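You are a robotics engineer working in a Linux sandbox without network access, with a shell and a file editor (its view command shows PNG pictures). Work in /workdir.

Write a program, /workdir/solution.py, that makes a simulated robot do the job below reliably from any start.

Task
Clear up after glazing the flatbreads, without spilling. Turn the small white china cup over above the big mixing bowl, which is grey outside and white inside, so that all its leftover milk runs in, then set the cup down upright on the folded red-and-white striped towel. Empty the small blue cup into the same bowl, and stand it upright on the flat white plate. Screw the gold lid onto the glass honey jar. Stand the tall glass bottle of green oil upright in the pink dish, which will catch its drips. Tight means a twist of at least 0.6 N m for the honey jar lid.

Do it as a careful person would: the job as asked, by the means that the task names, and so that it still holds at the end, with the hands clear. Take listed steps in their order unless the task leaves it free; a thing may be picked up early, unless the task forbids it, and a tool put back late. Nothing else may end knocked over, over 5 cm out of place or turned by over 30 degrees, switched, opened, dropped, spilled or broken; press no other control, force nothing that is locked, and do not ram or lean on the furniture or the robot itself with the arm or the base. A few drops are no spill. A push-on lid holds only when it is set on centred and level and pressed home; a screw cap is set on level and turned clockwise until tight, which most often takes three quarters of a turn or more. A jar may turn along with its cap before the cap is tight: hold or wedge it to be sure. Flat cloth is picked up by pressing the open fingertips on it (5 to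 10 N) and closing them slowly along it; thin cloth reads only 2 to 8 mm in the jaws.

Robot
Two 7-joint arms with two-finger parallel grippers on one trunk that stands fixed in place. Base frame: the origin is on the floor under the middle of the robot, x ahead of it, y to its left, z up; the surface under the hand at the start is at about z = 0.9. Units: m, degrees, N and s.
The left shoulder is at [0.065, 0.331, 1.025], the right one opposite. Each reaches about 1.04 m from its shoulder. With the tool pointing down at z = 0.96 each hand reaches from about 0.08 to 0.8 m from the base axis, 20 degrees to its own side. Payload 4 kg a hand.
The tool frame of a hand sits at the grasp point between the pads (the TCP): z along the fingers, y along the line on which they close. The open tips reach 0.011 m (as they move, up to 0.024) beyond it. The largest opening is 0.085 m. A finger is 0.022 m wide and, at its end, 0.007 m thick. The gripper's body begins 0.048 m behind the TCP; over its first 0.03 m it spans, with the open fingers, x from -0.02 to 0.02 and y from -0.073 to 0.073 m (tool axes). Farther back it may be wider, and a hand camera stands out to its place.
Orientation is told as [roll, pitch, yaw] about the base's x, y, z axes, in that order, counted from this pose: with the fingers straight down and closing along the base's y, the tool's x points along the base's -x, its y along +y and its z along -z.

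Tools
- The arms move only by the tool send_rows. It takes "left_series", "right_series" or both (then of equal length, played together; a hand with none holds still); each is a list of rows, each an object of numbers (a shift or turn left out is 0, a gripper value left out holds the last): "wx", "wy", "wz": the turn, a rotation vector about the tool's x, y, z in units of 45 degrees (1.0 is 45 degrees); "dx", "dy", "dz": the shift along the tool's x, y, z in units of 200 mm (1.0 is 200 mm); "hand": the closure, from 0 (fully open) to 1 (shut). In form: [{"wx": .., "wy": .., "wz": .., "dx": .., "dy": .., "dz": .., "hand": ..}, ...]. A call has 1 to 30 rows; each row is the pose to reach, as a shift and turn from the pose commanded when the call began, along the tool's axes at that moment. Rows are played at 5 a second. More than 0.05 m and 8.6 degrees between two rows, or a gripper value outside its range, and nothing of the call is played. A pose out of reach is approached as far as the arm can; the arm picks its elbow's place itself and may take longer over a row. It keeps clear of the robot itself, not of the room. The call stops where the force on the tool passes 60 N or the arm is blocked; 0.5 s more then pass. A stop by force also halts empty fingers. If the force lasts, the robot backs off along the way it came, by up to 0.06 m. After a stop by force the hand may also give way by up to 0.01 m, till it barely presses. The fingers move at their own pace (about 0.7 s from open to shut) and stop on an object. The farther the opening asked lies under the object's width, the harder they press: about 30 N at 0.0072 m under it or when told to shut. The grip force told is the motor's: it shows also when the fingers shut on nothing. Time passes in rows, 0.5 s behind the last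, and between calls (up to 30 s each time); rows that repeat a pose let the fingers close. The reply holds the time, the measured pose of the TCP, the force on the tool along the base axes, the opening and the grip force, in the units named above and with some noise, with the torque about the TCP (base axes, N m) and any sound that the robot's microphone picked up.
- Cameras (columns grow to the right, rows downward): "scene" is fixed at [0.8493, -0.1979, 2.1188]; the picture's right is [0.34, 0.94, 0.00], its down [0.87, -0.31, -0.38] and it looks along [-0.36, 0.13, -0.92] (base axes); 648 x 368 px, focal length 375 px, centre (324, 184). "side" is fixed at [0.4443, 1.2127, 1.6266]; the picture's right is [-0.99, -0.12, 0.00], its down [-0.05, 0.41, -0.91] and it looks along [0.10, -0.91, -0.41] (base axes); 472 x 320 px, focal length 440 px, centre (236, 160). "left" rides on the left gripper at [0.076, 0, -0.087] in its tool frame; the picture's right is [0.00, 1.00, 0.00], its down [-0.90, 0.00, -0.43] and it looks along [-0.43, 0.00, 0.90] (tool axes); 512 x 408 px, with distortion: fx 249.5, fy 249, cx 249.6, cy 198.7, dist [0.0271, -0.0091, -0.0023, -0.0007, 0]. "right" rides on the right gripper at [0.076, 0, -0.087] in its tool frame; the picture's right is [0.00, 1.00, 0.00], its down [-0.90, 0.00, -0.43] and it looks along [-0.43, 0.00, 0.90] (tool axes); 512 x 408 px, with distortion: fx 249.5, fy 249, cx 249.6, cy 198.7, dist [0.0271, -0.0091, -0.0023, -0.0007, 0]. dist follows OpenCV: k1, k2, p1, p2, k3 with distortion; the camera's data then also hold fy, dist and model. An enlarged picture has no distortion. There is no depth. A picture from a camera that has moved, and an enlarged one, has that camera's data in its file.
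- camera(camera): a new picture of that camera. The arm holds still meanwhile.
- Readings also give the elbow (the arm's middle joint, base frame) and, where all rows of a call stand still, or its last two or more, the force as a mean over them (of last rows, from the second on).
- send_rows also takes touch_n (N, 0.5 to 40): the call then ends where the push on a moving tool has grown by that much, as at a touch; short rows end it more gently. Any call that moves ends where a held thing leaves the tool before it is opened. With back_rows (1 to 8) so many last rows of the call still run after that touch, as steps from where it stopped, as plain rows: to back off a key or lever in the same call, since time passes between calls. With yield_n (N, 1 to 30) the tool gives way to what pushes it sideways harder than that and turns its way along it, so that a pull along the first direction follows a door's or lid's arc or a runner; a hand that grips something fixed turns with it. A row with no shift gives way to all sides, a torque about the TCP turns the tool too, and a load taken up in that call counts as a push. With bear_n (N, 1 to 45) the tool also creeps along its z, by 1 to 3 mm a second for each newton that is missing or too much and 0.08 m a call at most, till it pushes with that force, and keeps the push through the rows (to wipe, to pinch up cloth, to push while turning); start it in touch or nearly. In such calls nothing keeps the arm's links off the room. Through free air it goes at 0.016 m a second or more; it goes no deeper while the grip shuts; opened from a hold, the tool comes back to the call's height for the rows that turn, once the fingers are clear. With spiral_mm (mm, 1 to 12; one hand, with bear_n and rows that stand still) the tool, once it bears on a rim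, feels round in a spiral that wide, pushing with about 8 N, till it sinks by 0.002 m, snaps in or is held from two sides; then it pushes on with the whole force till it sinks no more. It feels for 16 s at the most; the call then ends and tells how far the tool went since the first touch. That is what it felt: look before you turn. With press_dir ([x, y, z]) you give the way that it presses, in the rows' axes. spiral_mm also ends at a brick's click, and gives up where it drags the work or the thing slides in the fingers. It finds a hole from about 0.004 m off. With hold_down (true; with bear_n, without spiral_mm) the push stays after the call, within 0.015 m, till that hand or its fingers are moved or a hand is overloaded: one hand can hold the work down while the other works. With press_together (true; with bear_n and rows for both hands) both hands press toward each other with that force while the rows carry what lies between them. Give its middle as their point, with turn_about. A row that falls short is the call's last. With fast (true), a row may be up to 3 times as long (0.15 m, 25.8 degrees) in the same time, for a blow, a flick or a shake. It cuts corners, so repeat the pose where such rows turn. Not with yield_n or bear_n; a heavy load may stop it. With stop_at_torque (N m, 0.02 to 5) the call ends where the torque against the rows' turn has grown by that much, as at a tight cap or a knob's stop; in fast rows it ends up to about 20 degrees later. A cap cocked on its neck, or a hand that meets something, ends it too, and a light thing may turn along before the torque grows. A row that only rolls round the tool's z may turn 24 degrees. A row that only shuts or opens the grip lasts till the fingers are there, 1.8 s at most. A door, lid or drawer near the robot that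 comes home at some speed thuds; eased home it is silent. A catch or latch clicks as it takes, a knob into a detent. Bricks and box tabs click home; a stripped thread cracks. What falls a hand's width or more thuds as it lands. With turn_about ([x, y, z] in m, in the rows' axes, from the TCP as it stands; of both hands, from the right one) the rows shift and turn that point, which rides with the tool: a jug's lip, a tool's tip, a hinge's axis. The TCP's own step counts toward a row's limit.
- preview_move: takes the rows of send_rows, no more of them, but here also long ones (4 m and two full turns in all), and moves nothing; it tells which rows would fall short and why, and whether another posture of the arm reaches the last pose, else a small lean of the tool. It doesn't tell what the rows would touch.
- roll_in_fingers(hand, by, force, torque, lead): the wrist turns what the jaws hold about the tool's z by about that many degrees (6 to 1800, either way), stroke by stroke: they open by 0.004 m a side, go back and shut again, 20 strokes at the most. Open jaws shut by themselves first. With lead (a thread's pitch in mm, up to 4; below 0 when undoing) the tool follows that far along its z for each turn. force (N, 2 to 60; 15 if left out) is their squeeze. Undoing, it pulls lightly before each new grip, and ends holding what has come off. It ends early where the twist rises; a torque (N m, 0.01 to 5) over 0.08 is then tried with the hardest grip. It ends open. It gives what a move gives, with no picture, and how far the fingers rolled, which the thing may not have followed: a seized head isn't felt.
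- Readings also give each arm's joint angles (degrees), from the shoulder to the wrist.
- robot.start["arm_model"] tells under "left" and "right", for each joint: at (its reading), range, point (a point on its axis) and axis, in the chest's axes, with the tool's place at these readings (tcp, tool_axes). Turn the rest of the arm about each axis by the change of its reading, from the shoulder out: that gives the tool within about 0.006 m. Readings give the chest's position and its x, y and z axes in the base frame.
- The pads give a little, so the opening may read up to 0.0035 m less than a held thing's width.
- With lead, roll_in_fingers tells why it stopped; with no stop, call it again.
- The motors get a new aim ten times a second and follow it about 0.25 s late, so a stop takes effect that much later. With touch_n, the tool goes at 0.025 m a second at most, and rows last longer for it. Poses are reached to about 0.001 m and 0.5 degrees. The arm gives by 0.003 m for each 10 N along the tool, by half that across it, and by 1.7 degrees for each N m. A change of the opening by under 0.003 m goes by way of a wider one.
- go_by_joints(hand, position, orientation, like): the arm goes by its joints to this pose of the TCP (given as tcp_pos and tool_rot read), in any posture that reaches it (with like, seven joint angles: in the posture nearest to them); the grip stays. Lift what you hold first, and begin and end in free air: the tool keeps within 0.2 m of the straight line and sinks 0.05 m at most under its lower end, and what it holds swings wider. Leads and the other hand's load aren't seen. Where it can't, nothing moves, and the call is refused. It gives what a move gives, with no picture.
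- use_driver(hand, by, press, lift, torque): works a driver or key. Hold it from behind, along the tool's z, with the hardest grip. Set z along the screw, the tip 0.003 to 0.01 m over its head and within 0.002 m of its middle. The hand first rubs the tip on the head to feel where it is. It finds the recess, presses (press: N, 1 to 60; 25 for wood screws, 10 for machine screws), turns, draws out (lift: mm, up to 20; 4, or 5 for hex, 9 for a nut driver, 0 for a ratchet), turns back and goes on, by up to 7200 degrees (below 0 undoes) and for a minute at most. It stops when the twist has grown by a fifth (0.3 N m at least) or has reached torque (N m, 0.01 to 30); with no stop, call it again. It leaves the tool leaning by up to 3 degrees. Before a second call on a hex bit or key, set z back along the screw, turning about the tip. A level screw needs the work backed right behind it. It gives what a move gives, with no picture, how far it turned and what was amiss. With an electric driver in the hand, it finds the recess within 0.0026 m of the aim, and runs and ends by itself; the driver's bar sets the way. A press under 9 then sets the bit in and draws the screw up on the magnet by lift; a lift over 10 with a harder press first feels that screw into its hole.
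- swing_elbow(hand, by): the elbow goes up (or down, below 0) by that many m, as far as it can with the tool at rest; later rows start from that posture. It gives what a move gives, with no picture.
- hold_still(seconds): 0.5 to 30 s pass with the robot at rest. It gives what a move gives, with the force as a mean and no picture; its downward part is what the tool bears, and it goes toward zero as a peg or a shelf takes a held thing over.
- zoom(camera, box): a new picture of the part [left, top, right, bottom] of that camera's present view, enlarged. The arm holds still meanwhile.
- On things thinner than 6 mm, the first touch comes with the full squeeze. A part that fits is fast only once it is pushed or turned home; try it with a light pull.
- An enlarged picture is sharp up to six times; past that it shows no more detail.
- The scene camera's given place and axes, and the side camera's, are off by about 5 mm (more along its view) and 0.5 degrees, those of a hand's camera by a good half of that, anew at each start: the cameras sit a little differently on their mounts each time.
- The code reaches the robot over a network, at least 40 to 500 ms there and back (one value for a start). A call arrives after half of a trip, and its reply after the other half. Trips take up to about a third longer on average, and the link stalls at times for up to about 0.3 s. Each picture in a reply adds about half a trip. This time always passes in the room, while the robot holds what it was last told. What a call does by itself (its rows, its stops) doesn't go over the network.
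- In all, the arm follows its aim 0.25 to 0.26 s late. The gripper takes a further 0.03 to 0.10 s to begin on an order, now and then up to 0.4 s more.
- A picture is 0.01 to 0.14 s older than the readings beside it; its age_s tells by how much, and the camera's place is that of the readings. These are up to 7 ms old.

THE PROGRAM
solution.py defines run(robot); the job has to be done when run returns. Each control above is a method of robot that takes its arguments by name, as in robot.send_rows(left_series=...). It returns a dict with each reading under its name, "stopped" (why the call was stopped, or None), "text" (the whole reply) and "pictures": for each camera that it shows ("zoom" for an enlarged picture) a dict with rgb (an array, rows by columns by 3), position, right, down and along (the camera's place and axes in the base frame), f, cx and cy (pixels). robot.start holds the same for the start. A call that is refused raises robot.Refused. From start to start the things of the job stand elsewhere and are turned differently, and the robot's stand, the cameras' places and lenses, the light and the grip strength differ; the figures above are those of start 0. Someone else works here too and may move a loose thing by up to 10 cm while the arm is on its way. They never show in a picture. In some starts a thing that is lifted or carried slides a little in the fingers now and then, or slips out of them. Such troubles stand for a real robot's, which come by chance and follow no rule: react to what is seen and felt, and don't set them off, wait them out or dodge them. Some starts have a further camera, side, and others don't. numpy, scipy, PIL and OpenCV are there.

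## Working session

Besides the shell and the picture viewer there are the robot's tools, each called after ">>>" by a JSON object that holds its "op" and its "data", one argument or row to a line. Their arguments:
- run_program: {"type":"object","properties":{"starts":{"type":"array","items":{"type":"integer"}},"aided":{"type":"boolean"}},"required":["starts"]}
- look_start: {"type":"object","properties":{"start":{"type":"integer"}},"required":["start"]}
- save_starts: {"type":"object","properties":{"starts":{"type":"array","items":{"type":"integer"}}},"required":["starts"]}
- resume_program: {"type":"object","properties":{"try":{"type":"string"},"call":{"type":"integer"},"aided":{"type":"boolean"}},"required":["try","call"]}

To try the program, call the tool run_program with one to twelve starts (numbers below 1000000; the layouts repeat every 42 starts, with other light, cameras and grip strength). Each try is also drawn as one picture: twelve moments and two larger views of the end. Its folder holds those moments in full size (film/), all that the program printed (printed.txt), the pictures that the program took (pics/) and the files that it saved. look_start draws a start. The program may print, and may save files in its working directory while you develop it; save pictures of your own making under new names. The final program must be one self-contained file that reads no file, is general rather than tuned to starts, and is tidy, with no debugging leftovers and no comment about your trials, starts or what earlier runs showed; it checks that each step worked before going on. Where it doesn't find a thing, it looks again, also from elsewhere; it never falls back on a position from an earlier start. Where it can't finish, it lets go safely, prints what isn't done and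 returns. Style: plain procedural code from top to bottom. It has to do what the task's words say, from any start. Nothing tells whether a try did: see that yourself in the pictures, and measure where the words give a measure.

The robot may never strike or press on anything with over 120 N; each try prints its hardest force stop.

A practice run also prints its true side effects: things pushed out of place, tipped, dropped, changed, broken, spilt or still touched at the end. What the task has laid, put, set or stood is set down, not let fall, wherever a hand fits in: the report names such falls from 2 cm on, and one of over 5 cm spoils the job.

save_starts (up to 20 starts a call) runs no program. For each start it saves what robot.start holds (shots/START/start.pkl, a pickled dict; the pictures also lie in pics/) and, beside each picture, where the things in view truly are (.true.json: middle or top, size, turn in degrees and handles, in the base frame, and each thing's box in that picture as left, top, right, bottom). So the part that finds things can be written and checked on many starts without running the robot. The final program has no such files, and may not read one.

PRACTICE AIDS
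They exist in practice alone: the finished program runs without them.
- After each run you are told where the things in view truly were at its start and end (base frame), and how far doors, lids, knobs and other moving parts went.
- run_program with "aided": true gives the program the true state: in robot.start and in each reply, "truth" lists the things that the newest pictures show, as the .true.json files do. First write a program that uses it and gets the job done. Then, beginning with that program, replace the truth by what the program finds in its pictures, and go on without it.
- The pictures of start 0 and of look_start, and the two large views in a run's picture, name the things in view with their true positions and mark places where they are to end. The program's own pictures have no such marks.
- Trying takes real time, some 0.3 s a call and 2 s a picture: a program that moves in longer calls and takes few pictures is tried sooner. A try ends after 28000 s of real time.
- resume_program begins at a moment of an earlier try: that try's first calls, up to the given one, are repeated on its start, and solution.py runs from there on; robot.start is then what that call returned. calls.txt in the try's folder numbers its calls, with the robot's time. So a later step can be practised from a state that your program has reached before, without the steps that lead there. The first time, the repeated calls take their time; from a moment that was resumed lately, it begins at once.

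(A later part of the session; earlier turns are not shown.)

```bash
    if abs(error) > 0.012:
        raise Trouble("the lid moved while it was measured")
    middle = second - error * second_turn
    places["lid"] = np.array([middle.real, middle.imag, TABLE])
    above, down = ways("take")
    follow(hand, above, stride=0.03)
    if follow(hand, down, stride=0.005, touch_n=6):
        raise Trouble("the fingers came down on the lid")
    call("hold_still", seconds=0.5)
    grip(hand, "lid", make_grasp(0.06, load=[0, 0, 0.014, 0.03]), 0.055, 0.063)
    tcp, tool = measured_pose(hand)
    off_middle = (places["lid"] - tcp)[:2] @ tool[:2, 0]
    follow(hand, ways("lift"), stride=0.03, eased=5)
    follow(hand, ways("sight jar"), eased=6)
    for _ in range(3):
        check_hold(hand)
        close_in(hand, "jar", lambda: rest("sight jar"), 0.008)
        azimuth = way_now(hand)[3]
        middle = complex(*centre_of(hand, "jar")[:2]) - error * np.exp(1j * np.radians(azimuth))
        places["jar"] = np.array([middle.real, middle.imag, TABLE])
        above, low = ways("over jar")
        aim = places["jar"] - off_middle * heading(azimuth)
        follow(hand, [above, resolve(low, to(aim))], stride=0.02, eased=4)
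        call("hold_still", seconds=0.5)
        shift(hand, (aim - reading(hand, "tcp_pos")) * [1, 1, 0])
        lower(hand, np.zeros(3), 0.022, 5)
        if way_now(hand)[2] > LID_SEATED + 0.003:
            follow(hand, resolve(way_now(hand), to(turn=-40)), bear_n=8)
        if way_now(hand)[2] < LID_SEATED + 0.003:
            return hand
        shift(hand, 0.04 * UP, stride=0.01)
        follow(hand, ways("sight jar"), eased=6)
    raise Trouble("the lid does not sink onto the jar's neck")


def screw(hand, degrees, torque, swing):
    """Turn the lid clockwise, pressing lightly, with a new grip when the wrist runs out.

    True if the twist rose to the torque before so many degrees were turned.
    """
    while degrees > 1:
        _, tool, _, axes = forward(hand, joints_now(hand)[None])
        sense = np.sign(axes[0, 6] @ tool[0, :, 2])
        room = np.degrees(state["arms"][hand]["range"][6, 1] - sense * joints_now(hand)[6]) - 12
        if room < min(degrees, 40):
            set_fingers(hand, LID_OPENING)
            follow(hand, resolve(way_now(hand), to(turn=180)))
            grip(hand, "jar", make_grasp(0.06), 0.055, 0.063)
            continue
        stroke = min(degrees, room, 28 * swing)
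        if follow(hand, resolve(way_now(hand), to(turn=-stroke)), swing=swing, bear_n=12, stop_at_torque=torque):
            return True
        check_hold(hand)
        degrees -= stroke
    return False


def holding_plans(helper, jar):
    """Plans for the other hand to take the jar from the side."""
    around = surroundings(helper, ["jar", "lid"], partner=True)
    stages = [([[to(jar, JAR_GRIP + 0.012, back=0.07), to(jar, JAR_GRIP, back=0.006)]], make_grasp(), around)]
    return search(helper, stages, entry_ways(to(jar, JAR_GRIP + 0.055, back=0.1), range(-180, 180, 8), [JAR_LEAN]))


def carry_plans(hand, goal):
    """Plans to carry the jar by its lid, just clear of the table."""
    height = way_now(hand)[2]
    grasp = make_grasp(0.06, load=[[0, 0, 0.045, 0.04], [0, 0, 0.085, 0.04]], weight=5.0)
    options = [[to(z=height + 0.015), to(goal, turn=turn)] for turn in (0, -25, 25)]
    return search(hand, [(options, grasp, surroundings(hand, ["jar", "lid"]))])


def carry_jar(hand, ways):
    follow(hand, ways, stride=0.03, eased=6)
    check_hold(hand)
    lower(hand, np.zeros(3), 0.03, 4)
    places["jar"] = np.append(way_now(hand)[:2], TABLE)


def hold_jar(hand):
    """Have the other hand take the jar, which is first brought within its reach if need be."""
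    helper, jar = other_hand(hand), places["jar"]
    toward = azimuth_of(shoulder_of(helper) - jar)
    spots = [jar + distance * heading(toward + turn) for distance in np.arange(0.05, 0.46, 0.05) for turn in (0, -20, -40, 20, 40)]
    for goal in [jar] + [spot for spot in spots if spot[0] > min(jar[0], 0.3) and level_distance(spot, shoulder_of(helper)) < 0.92]:
        carries = carry_plans(hand, goal)
        if carries and min([plan["cost"] for plan in holding_plans(helper, goal)], default=np.inf) < 70:
            if goal is not jar:
                carry_jar(hand, carries[0]["legs"][0])
            plan = enter(holding_plans(helper, places["jar"]), "jar", partner=True)
            set_fingers(helper, FULL_OPENING)
            if follow(helper, plan["legs"][0], stride=0.005, touch_n=8):
                raise Trouble("the fingers bumped the jar")
            grip(helper, "jar", make_grasp(), 0.062, 0.074)
            return [plan["legs"][0][0], plan["entry"]]
    raise Trouble("the other hand cannot get at the jar")


def take_closed_jar():
    """Take hold of the lid that already sits on the jar; gives the hand."""
    def stages(hand):
        around, jar = surroundings(hand, ["jar", "lid"]), places["jar"]
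        return [([[to(jar, JAR_TOP + SIGHT_HEIGHT, back=CAMERA_AHEAD)]], make_grasp(), around),
                ([[to(jar, JAR_TOP + 0.045), to(z=LID_SEATED - 0.002)]], make_grasp(), around),
                ([[to(turn=-90)]], make_grasp(), around)]

    hand = enter([plan for hand in HANDS for plan in
                  search(hand, stages(hand)[1:], entry_ways(stages(hand)[0][0][0][0], ALL_ROUND, [0]))], "jar")["hand"]
    close_in(hand, "jar", lambda: stages(hand))
    above, down = advance(hand, stages(hand)[1:], "to the jar")
    follow(hand, above, stride=0.03, opening=FULL_OPENING)
    if follow(hand, down, stride=0.005, touch_n=6):
        raise Trouble("the fingers came down on the lid")
    grip(hand, "jar", make_grasp(0.06), 0.055, 0.063)
    return hand


def close_jar():
    if "lid" in state["done"]:
        need("jar")
        hand = take_closed_jar()
    else:
        need("lid", "jar")
        hand = set_lid_on()
        state["done"].add("lid")
        state["held"][hand] = "jar", state["held"][hand][1]
        places.pop("lid")
        screw(hand, 270, 0.3, 8)
    home = places["jar"] = np.append(way_now(hand)[:2], TABLE)
    helper, way_out = other_hand(hand), hold_jar(hand)
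    tight = screw(hand, 400, TIGHT, 4) and screw(hand, 30, TIGHT, 2)
    seated = way_now(hand)[2] < LID_SEATED
    release(helper, FULL_OPENING)
    follow(helper, way_out, stride=0.02)
    park(helper, partner=True)
    if not (tight and seated):
        raise Trouble("the lid does not come tight")
    if level_distance(home, places["jar"]) > 0.02:
        for plan in carry_plans(hand, home)[:1]:
            carry_jar(hand, plan["legs"][0])
    release(hand, FULL_OPENING)
    shift(hand, 0.08 * UP, stride=0.02)


# ---------------------------------------------------------------- the bottle

NECK = TABLE + 0.338
BOTTLE_LIFT = 0.057
DISH_HEIGHT, DISH_RIM, PUSH_OPENING = 0.041, 0.071, 0.06
LOADED_REACH = 0.835   # the arm cannot bear the full bottle much farther from its shoulder


def bottle_grasp(lean):
    _, up = level_axes(lean)
    load = [[*(-drop * up), radius] for drop, radius in ((0.08, 0.036), (0.15, 0.047), (0.22, 0.047), (0.29, 0.047))]
    return make_grasp(0.03, load=load, weight=16.3)


def bottle_stages(hand, lean, dish):
    bottle, full = places["bottle"], bottle_grasp(lean)
    free, over = surroundings(hand, ["bottle"]), surroundings(hand, ["bottle", "dish"])
    return {
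        "sight": ([[to(bottle, NECK + 0.07, back=0.13)]], make_grasp(), surroundings(hand)),
        "take": ([[to(bottle, NECK, back=0.07), to(bottle, back=0.004)]], make_grasp(), free),
        "lift": ([[to(z=NECK + BOTTLE_LIFT)]], full, over),
        "carry": ([[to(dish, turn=turn)] for turn in range(-105, 106, 15)], full, over),
        "set down": ([[to(z=NECK + SEAT["dish"])]], full, over),
        "leave": ([[to(back=0.1)]], make_grasp(), over)}


def bottle_plans(dish):
    plans = []
    for hand in HANDS:
        if level_distance(dish, shoulder_of(hand)) < LOADED_REACH + 0.02:
            for lean in (70, 90):
                stages = bottle_stages(hand, lean, dish)
                plans += search(hand, onward(stages, "take"), entry_ways(stages["sight"][0][0][0], range(-120, 121, 10), [lean]))
    return plans


def dish_can_slide(start, goal):
    path = np.linspace(start, goal, 12)[1:]
    gaps = [np.linalg.norm((path - place)[:, :2], axis=1) - SHAPES[name][0][0]
            for name, place in places.items() if name != "dish"]
    return np.min(gaps + [clutter_distance(path[:, 0], path[:, 1])]) > SHAPES["dish"][0][0] + 0.008


def draw_stages(hand, grasp, goal):
    rim, around = TABLE + DISH_HEIGHT, surroundings(hand, ["dish"])
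    return [([[to(places["dish"], rim + 0.06, back=0.04)]], grasp, around),
            ([[to(places["dish"], rim + 0.03), to(z=rim - 0.002)]], grasp, around),
            ([[to(goal), to(z=rim + 0.06)]], grasp, around)]


def draw_plans(goal):
    plans = []
    for hand in HANDS:
        for side in (1, -1):
            stages = draw_stages(hand, make_grasp(PINCH_OPENING, [0, side * DISH_RIM, 0]), goal)
            plans += search(hand, stages[1:], entry_ways(stages[0][0][0][0], range(-90, 91, 10), (50, 60, 70)))
    return plans


def push_stages(hand, start, goal):
    """Push the dish, with the bottle in it, between the open fingertips."""
    grasp, around = make_grasp(PUSH_OPENING), surroundings(hand, ["dish", "bottle"])
    return [([[to(start, TABLE + 0.09, back=0.125)]], grasp, around),
            ([[to(start, TABLE + 0.027, back=0.1)]], grasp, around),
            ([[to(goal, back=0.08), to(goal, TABLE + 0.09, back=0.14)]], grasp, around)]


def push_plans(start, goal):
    azimuths = azimuth_of(goal - start) + np.array([0, -8, 8, -16, 16])
    return [plan for hand in HANDS for stages in [push_stages(hand, start, goal)]
            for plan in search(hand, stages[1:], entry_ways(stages[0][0][0][0], azimuths, (45, 55, 65)))]


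def draw_dish_near():
    """Slide the empty dish, by its rim, to where an arm can bear the bottle."""
    dish, goals = places["dish"], []
    for hand in HANDS:
        azimuth = azimuth_of(dish - shoulder_of(hand))
        goals += [(shoulder_of(hand) + reach * heading(azimuth + turn)) * [1, 1, 0] + TABLE * UP
                  for reach in (LOADED_REACH - 0.01, LOADED_REACH - 0.035) for turn in np.arange(-8, 8.1, 2)]
    goals = sorted((goal for goal in goals if dish_can_slide(dish, goal)), key=lambda goal: level_distance(goal, dish))
    choices = []
    for goal in goals[:10]:
        plans = draw_plans(goal)
        pushes = push_plans(goal, dish) if level_distance(goal, dish) > 0.03 else [{"cost": 0}]
        if plans and pushes and bottle_plans(goal):
            choices.append((sum(min(plan["cost"] for plan in part) for part in (plans, pushes)), goal, plans))
            if choices[-1][0] < 60:
                break
    if not choices:
        raise Trouble("the dish is too far for the bottle, and there is no room to draw it near")
    _, goal, plans = min(choices, key=lambda choice: choice[0])
    plan = enter(plans, "dish")
    hand, grasp = plan["hand"], plan["grasp"]
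    close_in(hand, "dish", lambda: draw_stages(hand, grasp, goal))
    if level_distance(dish, places["dish"]) > 0.02:
        raise Trouble("the dish has been moved")
    state.setdefault("dish home", places["dish"])
    above, pinch = advance(hand, draw_stages(hand, grasp, goal)[1:], "to the dish")
    follow(hand, above, grasp["point"], stride=0.02, opening=PINCH_OPENING)
    if follow(hand, pinch, grasp["point"], stride=0.005, touch_n=6):
        raise Trouble("the fingers came down on the dish")
    grip(hand, "dish", grasp, 0.004, 0.016)
    follow(hand, resolve(pinch, to(goal)), grasp["point"], stride=0.02, eased=8)
    places["dish"] = goal
    release(hand, PINCH_OPENING)
    shift(hand, 0.06 * UP, stride=0.02)
    set_fingers(hand, FULL_OPENING)
    park(hand)


def hanging_offset(hand):
    """How far the held bottle's weight hangs beside the TCP."""
    offsets = []
    for _ in range(3):
        call("hold_still", seconds=0.5)
        offsets.append(np.cross(UP, reading(hand, "ft_torque")) / -16.3)
    return -np.mean(offsets, axis=0)


def stand_bottle():
    need("bottle", "dish")
    plans = bottle_plans(places["dish"])
    if not plans:
        draw_dish_near()
        need("bottle", "dish")
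        plans = bottle_plans(places["dish"])
    plan = enter(plans, "bottle")
    hand, lean = plan["hand"], plan["entry"][4]

    def rest(first):
        return onward(bottle_stages(hand, lean, places["dish"]), first)

    def ways(stage):
        return advance(hand, rest(stage), f"with the bottle ({stage})")

    set_fingers(hand, FULL_OPENING)
    close_in(hand, "bottle", lambda: rest("sight"), 0.02)
    before, neck = ways("take")
    follow(hand, before, stride=0.025)
    if follow(hand, neck, stride=0.005, touch_n=4):
        raise Trouble("the fingers bumped the bottle")
    grip(hand, "bottle", bottle_grasp(lean), 0.025, 0.035)
    follow(hand, ways("lift"), eased=12)
    if reading(hand, "contact_force")[2] > -10:
        raise Trouble("the bottle did not come up")
    look_from_above("dish")
    follow(hand, ways("carry"), eased=30)
    check_hold(hand)
    for _ in range(3):
        look_from_above("dish")
        aim = places["dish"] - np.clip(1.2 * hanging_offset(hand), -0.015, 0.015)
        follow(hand, resolve(way_now(hand), to(aim)), eased=10)
        if lower(hand, np.zeros(3), BOTTLE_LIFT + 0.015, 13) and way_now(hand)[2] < NECK + 0.02:
            break
        follow(hand, resolve(way_now(hand), to(z=NECK + BOTTLE_LIFT)), eased=10)
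    else:
        raise Trouble("the bottle does not go into the dish")
    places["bottle"] = np.append(way_now(hand)[:2], TABLE + SEAT["dish"])
    release(hand, FULL_OPENING)
    follow(hand, resolve(way_now(hand), to(back=0.1)), stride=0.02)
    park(hand)
    need("bottle", "dish")
    if level_distance(places["bottle"], places["dish"]) > 0.035:
        raise Trouble("the bottle is not in the dish")


def return_dish():
    """Push the dish back to its place, if it had to be drawn near."""
    home = state.get("dish home")
    if home is None or level_distance(home, places["dish"]) < 0.03:
        return
    need("dish")
    hand = enter(push_plans(places["dish"], home), "dish")["hand"]
    set_fingers(hand, PUSH_OPENING)
    look_by_hand(hand, "dish", 0.03)
    follow(hand, advance(hand, push_stages(hand, places["dish"], home)[1:], "to the dish"), stride=0.005, touch_n=6)
    there, away = advance(hand, push_stages(hand, places["dish"], home)[2:], "behind the dish")
    if follow(hand, there, stride=0.005, touch_n=25):
        raise Trouble("the dish does not slide")
    follow(hand, away, stride=0.02)
    places["bottle"] = places["bottle"] + home - places["dish"]
    places["dish"] = home
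    park(hand)
    need("dish")
    if level_distance(home, places["dish"]) > 0.03:
        raise Trouble("the dish is not back in its place")


# ---------------------------------------------------------------- the job

def put_back(hand):
    """Set down what a hand still holds, where it was taken if it can get there, and clear off."""
    name, grasp = state["held"][hand]
    point, origin = grasp["point"], grasp["origin"]
    if reading(hand, "gripper_width") > grasp["width"] - 0.004 and name not in ("jar", "dish"):
        way = way_now(hand, point)
        options = [[to(z=max(way[2], origin[2] + 0.05), lean=origin[4], roll=0), to(origin, turn=turn), to(z=origin[2] + 0.02)]
                   for turn in TURNS]
        for plan in search(hand, [(options, grasp, surroundings(hand, [name]))])[:1]:
            follow(hand, plan["legs"][0], point, stride=0.03, eased=10)
        lower(hand, point, way_now(hand, point)[2] - origin[2] + 0.02, 3 + 0.6 * grasp["weight"])
        places[name] = np.append(way_now(hand, point)[:2], TABLE)
    release(hand, PINCH_OPENING if name in CUPS + ("dish",) else FULL_OPENING)


def clear_off():
    """Let go of everything safely and take both arms away."""
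    for hand in sorted(HANDS, key=lambda hand: -way_now(hand)[4]):
        try:
            if hand in state["held"]:
                put_back(hand)
            if np.abs(joints_now(hand) - park_posture(hand)).max() > 0.4:
                level = way_now(hand)[4] > 65
                if way_now(hand)[2] < TABLE + 0.14 or level:
                    follow(hand, resolve(way_now(hand), to(z=way_now(hand)[2] + (0.02 if level else 0.07), back=0.09 * level)),
                           stride=0.02)
                set_fingers(hand, FULL_OPENING)
                park(hand, partner=True)
        except Trouble as trouble:
            print(f"While clearing off: {trouble}.")


def run(robot):
    begin(robot)
    draw_back()
    survey()
    steps = [("empty the white cup into the bowl and stand it on the towel", clear_cup, ("white cup", "towel")),
             ("empty the blue cup into the bowl and stand it on the plate", clear_cup, ("blue cup", "plate")),
             ("screw the lid onto the honey jar", close_jar, ()),
             ("stand the oil bottle in the dish", stand_bottle, ()),
             ("have the dish in its place", return_dish, ())]
    undone = []
    for words, step, things in steps:
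        for _ in range(4):
            try:
                step(*things)
                break
            except Trouble as trouble:
                print(f"Trying to {words}: {trouble}.")
            finally:
                clear_off()
        else:
            undone.append(words)
    print("Not done: " + "; ".join(undone) + "." if undone else "All done.")
E
python3 - <<'E'
s=open('/workdir/parts/00_head.py').read()
s=s.replace('''
state = {}''','''# Things that may stand one on the other.
PAIRS = [("white cup", "towel"), ("blue cup", "plate"), ("lid", "jar"), ("bottle", "dish")]

state = {}''',1)
open('/workdir/parts/00_head.py','w').write(s)
s=open('/workdir/parts/30_move.py').read()
s=s.replace('held={}, above={},','held={}, above={}, blueness={},').replace('bare_grasp','make_grasp')
open('/workdir/parts/30_move.py','w').write(s)
s=open('/workdir/parts/40_vision.py').read()
s+='''def fine_spot(name, picture, near):
    """The middle of the lid or jar to a fraction of a millimetre, and its score."""
    cell = 0.0003
    cells = int(0.052 / cell)
    scores = np.mean([circle_evidence(*top_view(picture, near + height * UP, cells, cell), radius / cell)
                      for radius, height in FINE_CIRCLES[name]], axis=0)
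    scores[np.abs(offsets(cells - 3)) * cell > 0.012] = -1
    return near + np.append(peak(scores) * cell, 0), float(scores.max())


'''
s=s.replace('''# The bottle is known''','''FINE_CIRCLES = {"lid": [(0.03, 0.011)], "jar": [(0.035, 0.065)]}
# The bottle is known''')
open('/workdir/parts/40_vision.py','w').write(s)
E
cat > dev/t_fine.py <<'E'
exec(open('dev/vis.py').read())
for s in (2,44,21):
    T=truth(s); zs=sorted(glob.glob(f'runs/011_start{s}/pics/*zoom.png'))
    for n,f in zip(('lid','jar'),zs):
        p=load(f); h=0.012 if n=='lid' else 0.094
        # radial profile about the best centre
        best=[]
        for r in np.arange(0.018,0.036,0.0003):
            sc=circle_evidence(*top_view(p,T[n]+h*UP,150,0.0003),r/0.0003); sc[np.abs(offsets(147))*0.0003>0.008]=-1
            best.append((r,sc.max(),*(peak(sc)*0.3)))
        best=np.array(best); k=[i for i in range(1,len(best)-1) if best[i,1]>=best[i-1,1] and best[i,1]>=best[i+1,1] and best[i,1]>0.6]
        print(s,n,'cam-true',((p['position']-T[n])*1000).round(1),' '.join('[r%.1f s%.2f %.1f %.1f]'%(best[i,0]*1000,*best[i,1:]) for i in k))
E
python3 dev/t_fine.py
```

```text
2 lid cam-true [ -0.8  -2.1 184.1] [r18.3 s0.84 1.3 1.2] [r19.8 s0.74 -1.1 7.1] [r21.0 s0.72 5.4 -2.6] [r22.8 s0.91 0.1 1.7] [r24.0 s0.92 -0.3 -0.1] [r24.6 s0.92 0.8 -0.3] [r25.2 s0.92 1.8 2.4] [r25.8 s0.93 1.5 1.0] [r27.3 s0.92 3.5 1.6] [r28.8 s0.94 -0.2 2.4] [r30.0 s0.99 0.8 1.4] [r31.5 s0.75 3.3 0.0] [r33.6 s0.62 0.8 0.7]
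2 jar cam-true [ -1.9   0.6 264. ] [r20.4 s0.93 0.2 -0.0] [r21.9 s0.99 -0.5 1.3] [r24.3 s0.93 2.1 0.9] [r24.9 s0.95 -0.7 1.5] [r25.8 s0.92 0.2 0.7] [r27.6 s0.91 0.3 4.1] [r28.8 s0.90 -2.2 1.0] [r30.3 s0.98 -0.5 1.2]
44 lid cam-true [  0.6  -3.3 185.3] [r19.5 s0.75 -2.5 5.4] [r21.0 s0.76 0.3 -3.5] [r22.5 s0.91 -1.5 0.1] [r23.4 s0.92 -1.6 -1.6] [r24.6 s0.92 0.3 0.9] [r25.5 s0.92 0.2 -0.5] [r26.4 s0.91 -2.4 -0.6] [r27.3 s0.93 0.1 -2.3] [r29.4 s0.98 -0.5 -0.1] [r30.9 s0.76 2.1 -1.4] [r33.0 s0.63 -0.5 -0.8]
44 jar cam-true [  1.9  -1.5 267.6] [r21.6 s1.00 -0.5 -0.4] [r23.1 s0.93 -1.9 1.0] [r24.3 s0.96 -1.2 -0.2] [r25.5 s0.91 -0.3 -1.1] [r26.1 s0.90 -0.9 -0.4] [r26.7 s0.90 -3.6 0.0] [r27.6 s0.91 1.6 1.4] [r28.2 s0.91 1.0 0.9] [r29.7 s0.97 -0.3 -0.4]
21 lid cam-true [  2.2  -1.2 183.5] [r19.8 s0.80 0.9 1.8] [r20.7 s0.80 1.1 2.9] [r21.9 s0.93 1.4 -0.4] [r23.1 s0.90 3.3 -1.5] [r25.2 s0.94 1.1 -1.6] [r25.8 s0.92 0.2 -2.6] [r26.4 s0.93 0.9 -3.3] [r27.0 s0.94 -0.7 -0.6] [r28.8 s0.97 1.1 -1.1] [r30.6 s0.87 4.2 -0.7] [r32.4 s0.73 1.6 -0.7]
21 jar cam-true [  1.2  -1.8 266.8] [r21.3 s0.99 1.2 -1.6] [r22.8 s0.93 -0.2 -0.3] [r24.0 s0.95 1.3 -1.7] [r25.5 s0.93 1.2 -1.6] [r26.7 s0.91 1.3 -4.5] [r29.4 s0.98 0.9 -1.6]
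```

```bash
cd /workdir; ls; wc -l parts/* dev/*; cat parts/00_head.py parts/10_kin.py
```

```text
dev
log.pkl
parts
pics
runs
shots
solution.py
start0
v
    47 parts/00_head.py
    85 parts/10_kin.py
   192 parts/20_plan.py
   183 parts/30_move.py
   155 parts/40_vision.py
   139 parts/45_find.py
   599 parts/50_job.py
    32 dev/dbg.py
    37 dev/e1.py
    56 dev/e2.py
    53 dev/e3.py
    60 dev/e4.py
    59 dev/e5.py
    30 dev/fake.py
    25 dev/fake0.py
    12 dev/grid.py
     1 dev/key.py
    27 dev/kin0.py
    63 dev/lib0.py
    12 dev/mont.py
    29 dev/patch0.py
    20 dev/route0.py
    12 dev/t_fine.py
    13 dev/t_ik.py
    18 dev/t_load.py
    31 dev/t_load2.py
    16 dev/t_ref.py
    11 dev/t_v1.py
    12 dev/table.py
    16 dev/vis.py
  2045 total
"""Clear up after glazing: empty two cups, close the honey jar, stand the oil bottle in its dish.

A "way" is (x, y, z, azimuth, lean, roll): the place of a work point that rides with the tool,
the direction in which the fingers lean away from straight down, how far they lean, and the
roll about them. With no roll the hand's camera is on the upper side.
"""
import cv2
import numpy as np
from scipy.optimize import least_squares
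from scipy.spatial.transform import Rotation

HANDS = ("left", "right")
TABLE = 0.9
UP = np.array([0.0, 0.0, 1.0])
KEEP = np.nan
TOOL_DOWN = np.diag([-1.0, 1.0, -1.0])
FULL_OPENING = 0.085
TABLE_MIDDLE = np.array([0.65, -0.1, TABLE])
MAP_CELL, MAP_CELLS = 0.005, 200

# Outline of each thing as stacked upright cylinders: (radius, height).
SHAPES = {
    "white cup": [(0.045, 0.046)],
    "blue cup": [(0.045, 0.046)],
    "bowl": [(0.13, 0.125)],
    "towel": [(0.105, 0.017)],
    "plate": [(0.1, 0.02)],
    "dish": [(0.074, 0.041)],
    "jar": [(0.035, 0.1)],
    "lid": [(0.03, 0.014)],
    "bottle": [(0.056, 0.23), (0.042, 0.3), (0.028, 0.4)],
}
# Things that may stand one on the other.
PAIRS = [("white cup", "towel"), ("blue cup", "plate"), ("lid", "jar"), ("bottle", "dish")]

state = {}    # the robot, its newest readings, its arm models and where each hand was sent
places = {}   # thing -> (x, y, z) of the middle of its foot


class Trouble(Exception):
    """A step did not come off."""


class Refusal(Trouble):
    """The robot would not make a move, and nothing moved."""


# ---------------------------------------------------------------- kinematics

def attitude(angles):
    """Tool axes for (azimuth, lean, roll); takes one triple or many."""
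    angles = np.asarray(angles, float) * [1, -1, 1] + [0, 180, 180]
    return Rotation.from_euler("ZYZ", angles, degrees=True).as_matrix()


def tool_pose(way, point):
    """TCP and tool axes that put the work point, given in tool axes, on the way."""
    axes = attitude(way[..., 3:])
    return way[..., :3] - axes @ point, axes


def heading(azimuth):
    angle = np.radians(azimuth)
    return np.stack([np.cos(angle), np.sin(angle), np.zeros_like(angle)], axis=-1)


def azimuth_of(vector):
    return np.degrees(np.arctan2(vector[1], vector[0]))


def level_distance(a, b):
    return float(np.linalg.norm(np.subtract(a[:2], b[:2])))


def shoulder_of(hand):
    return state["arms"][hand]["points"][1]


def read_arm_models(start):
    chest, origin = np.array(start["chest axes"]).T, np.array(start["chest position"])
    state["arms"] = {}
    for hand, model in start["arm_model"].items():
        axes = np.array(model["axis"]) @ chest.T
        axes /= np.linalg.norm(axes, axis=1, keepdims=True)
        state["arms"][hand] = {
            "at": np.radians(model["at"]),
            "range": np.radians(model["range"]),
            "points": np.array(model["point"]) @ chest.T + origin,
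            "axes": axes,
            "skews": [np.cross(np.eye(3), axis) for axis in axes],
            "tcp": chest @ model["tcp"] + origin,
            "tool": Rotation.from_matrix(chest @ np.array(model["tool_axes"]).T).as_matrix(),
        }


def forward(hand, joints):
    """TCP, tool axes, joint points and joint axes for a batch of postures."""
    arm = state["arms"][hand]
    count = len(joints)
    turn, shift = np.broadcast_to(np.eye(3), (count, 3, 3)), np.zeros((count, 3))
    points, axes = np.empty((count, 7, 3)), np.empty((count, 7, 3))
    for j, skew in enumerate(arm["skews"]):
        points[:, j] = turn @ arm["points"][j] + shift
        axes[:, j] = turn @ arm["axes"][j]
        angle = (joints[:, j] - arm["at"][j])[:, None, None]
        turn = turn @ (np.eye(3) + np.sin(angle) * skew + (1 - np.cos(angle)) * (skew @ skew))
        shift = points[:, j] - turn @ arm["points"][j]
    return turn @ arm["tcp"] + shift, turn @ arm["tool"], points, axes


def inverse(hand, joints, tcp, tool, rounds):
    """Least joint motion toward the poses, as the arm itself moves; also gives the last miss."""
    for _ in range(rounds):
        at, axes_now, points, axes = forward(hand, joints)
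        twist = 0.5 * np.cross(axes_now, tool, axis=-2).sum(-1)
        miss = np.concatenate([tcp - at, 0.3 * twist], axis=1)
        columns = np.concatenate([np.cross(axes, at[:, None] - points), 0.3 * axes], axis=2)
        normal = columns.transpose(0, 2, 1) @ columns + 1e-4 * np.eye(6)
        step = (columns @ np.linalg.solve(normal, miss[..., None]))[..., 0]
        joints = joints + step / np.maximum(1, np.abs(step).max(1, keepdims=True) / 0.5)
    return joints, np.linalg.norm(miss, axis=1)


def postures(hand, tcp, tool, tries):
    """Several postures for each pose, and the index of the pose that each belongs to."""
    index = np.repeat(np.arange(len(tcp)), tries)
    low, high = [-70, -10, -80, 50, -110, -90, -150], [70, 60, 80, 130, 110, 100, 150]
    joints = np.radians(state["random"].uniform(low, high, (len(index), 7)))
    joints, miss = inverse(hand, joints, tcp[index], tool[index], 18)
    return (joints[miss < 1e-3] + np.pi) % (2 * np.pi) - np.pi, index[miss < 1e-3]
```

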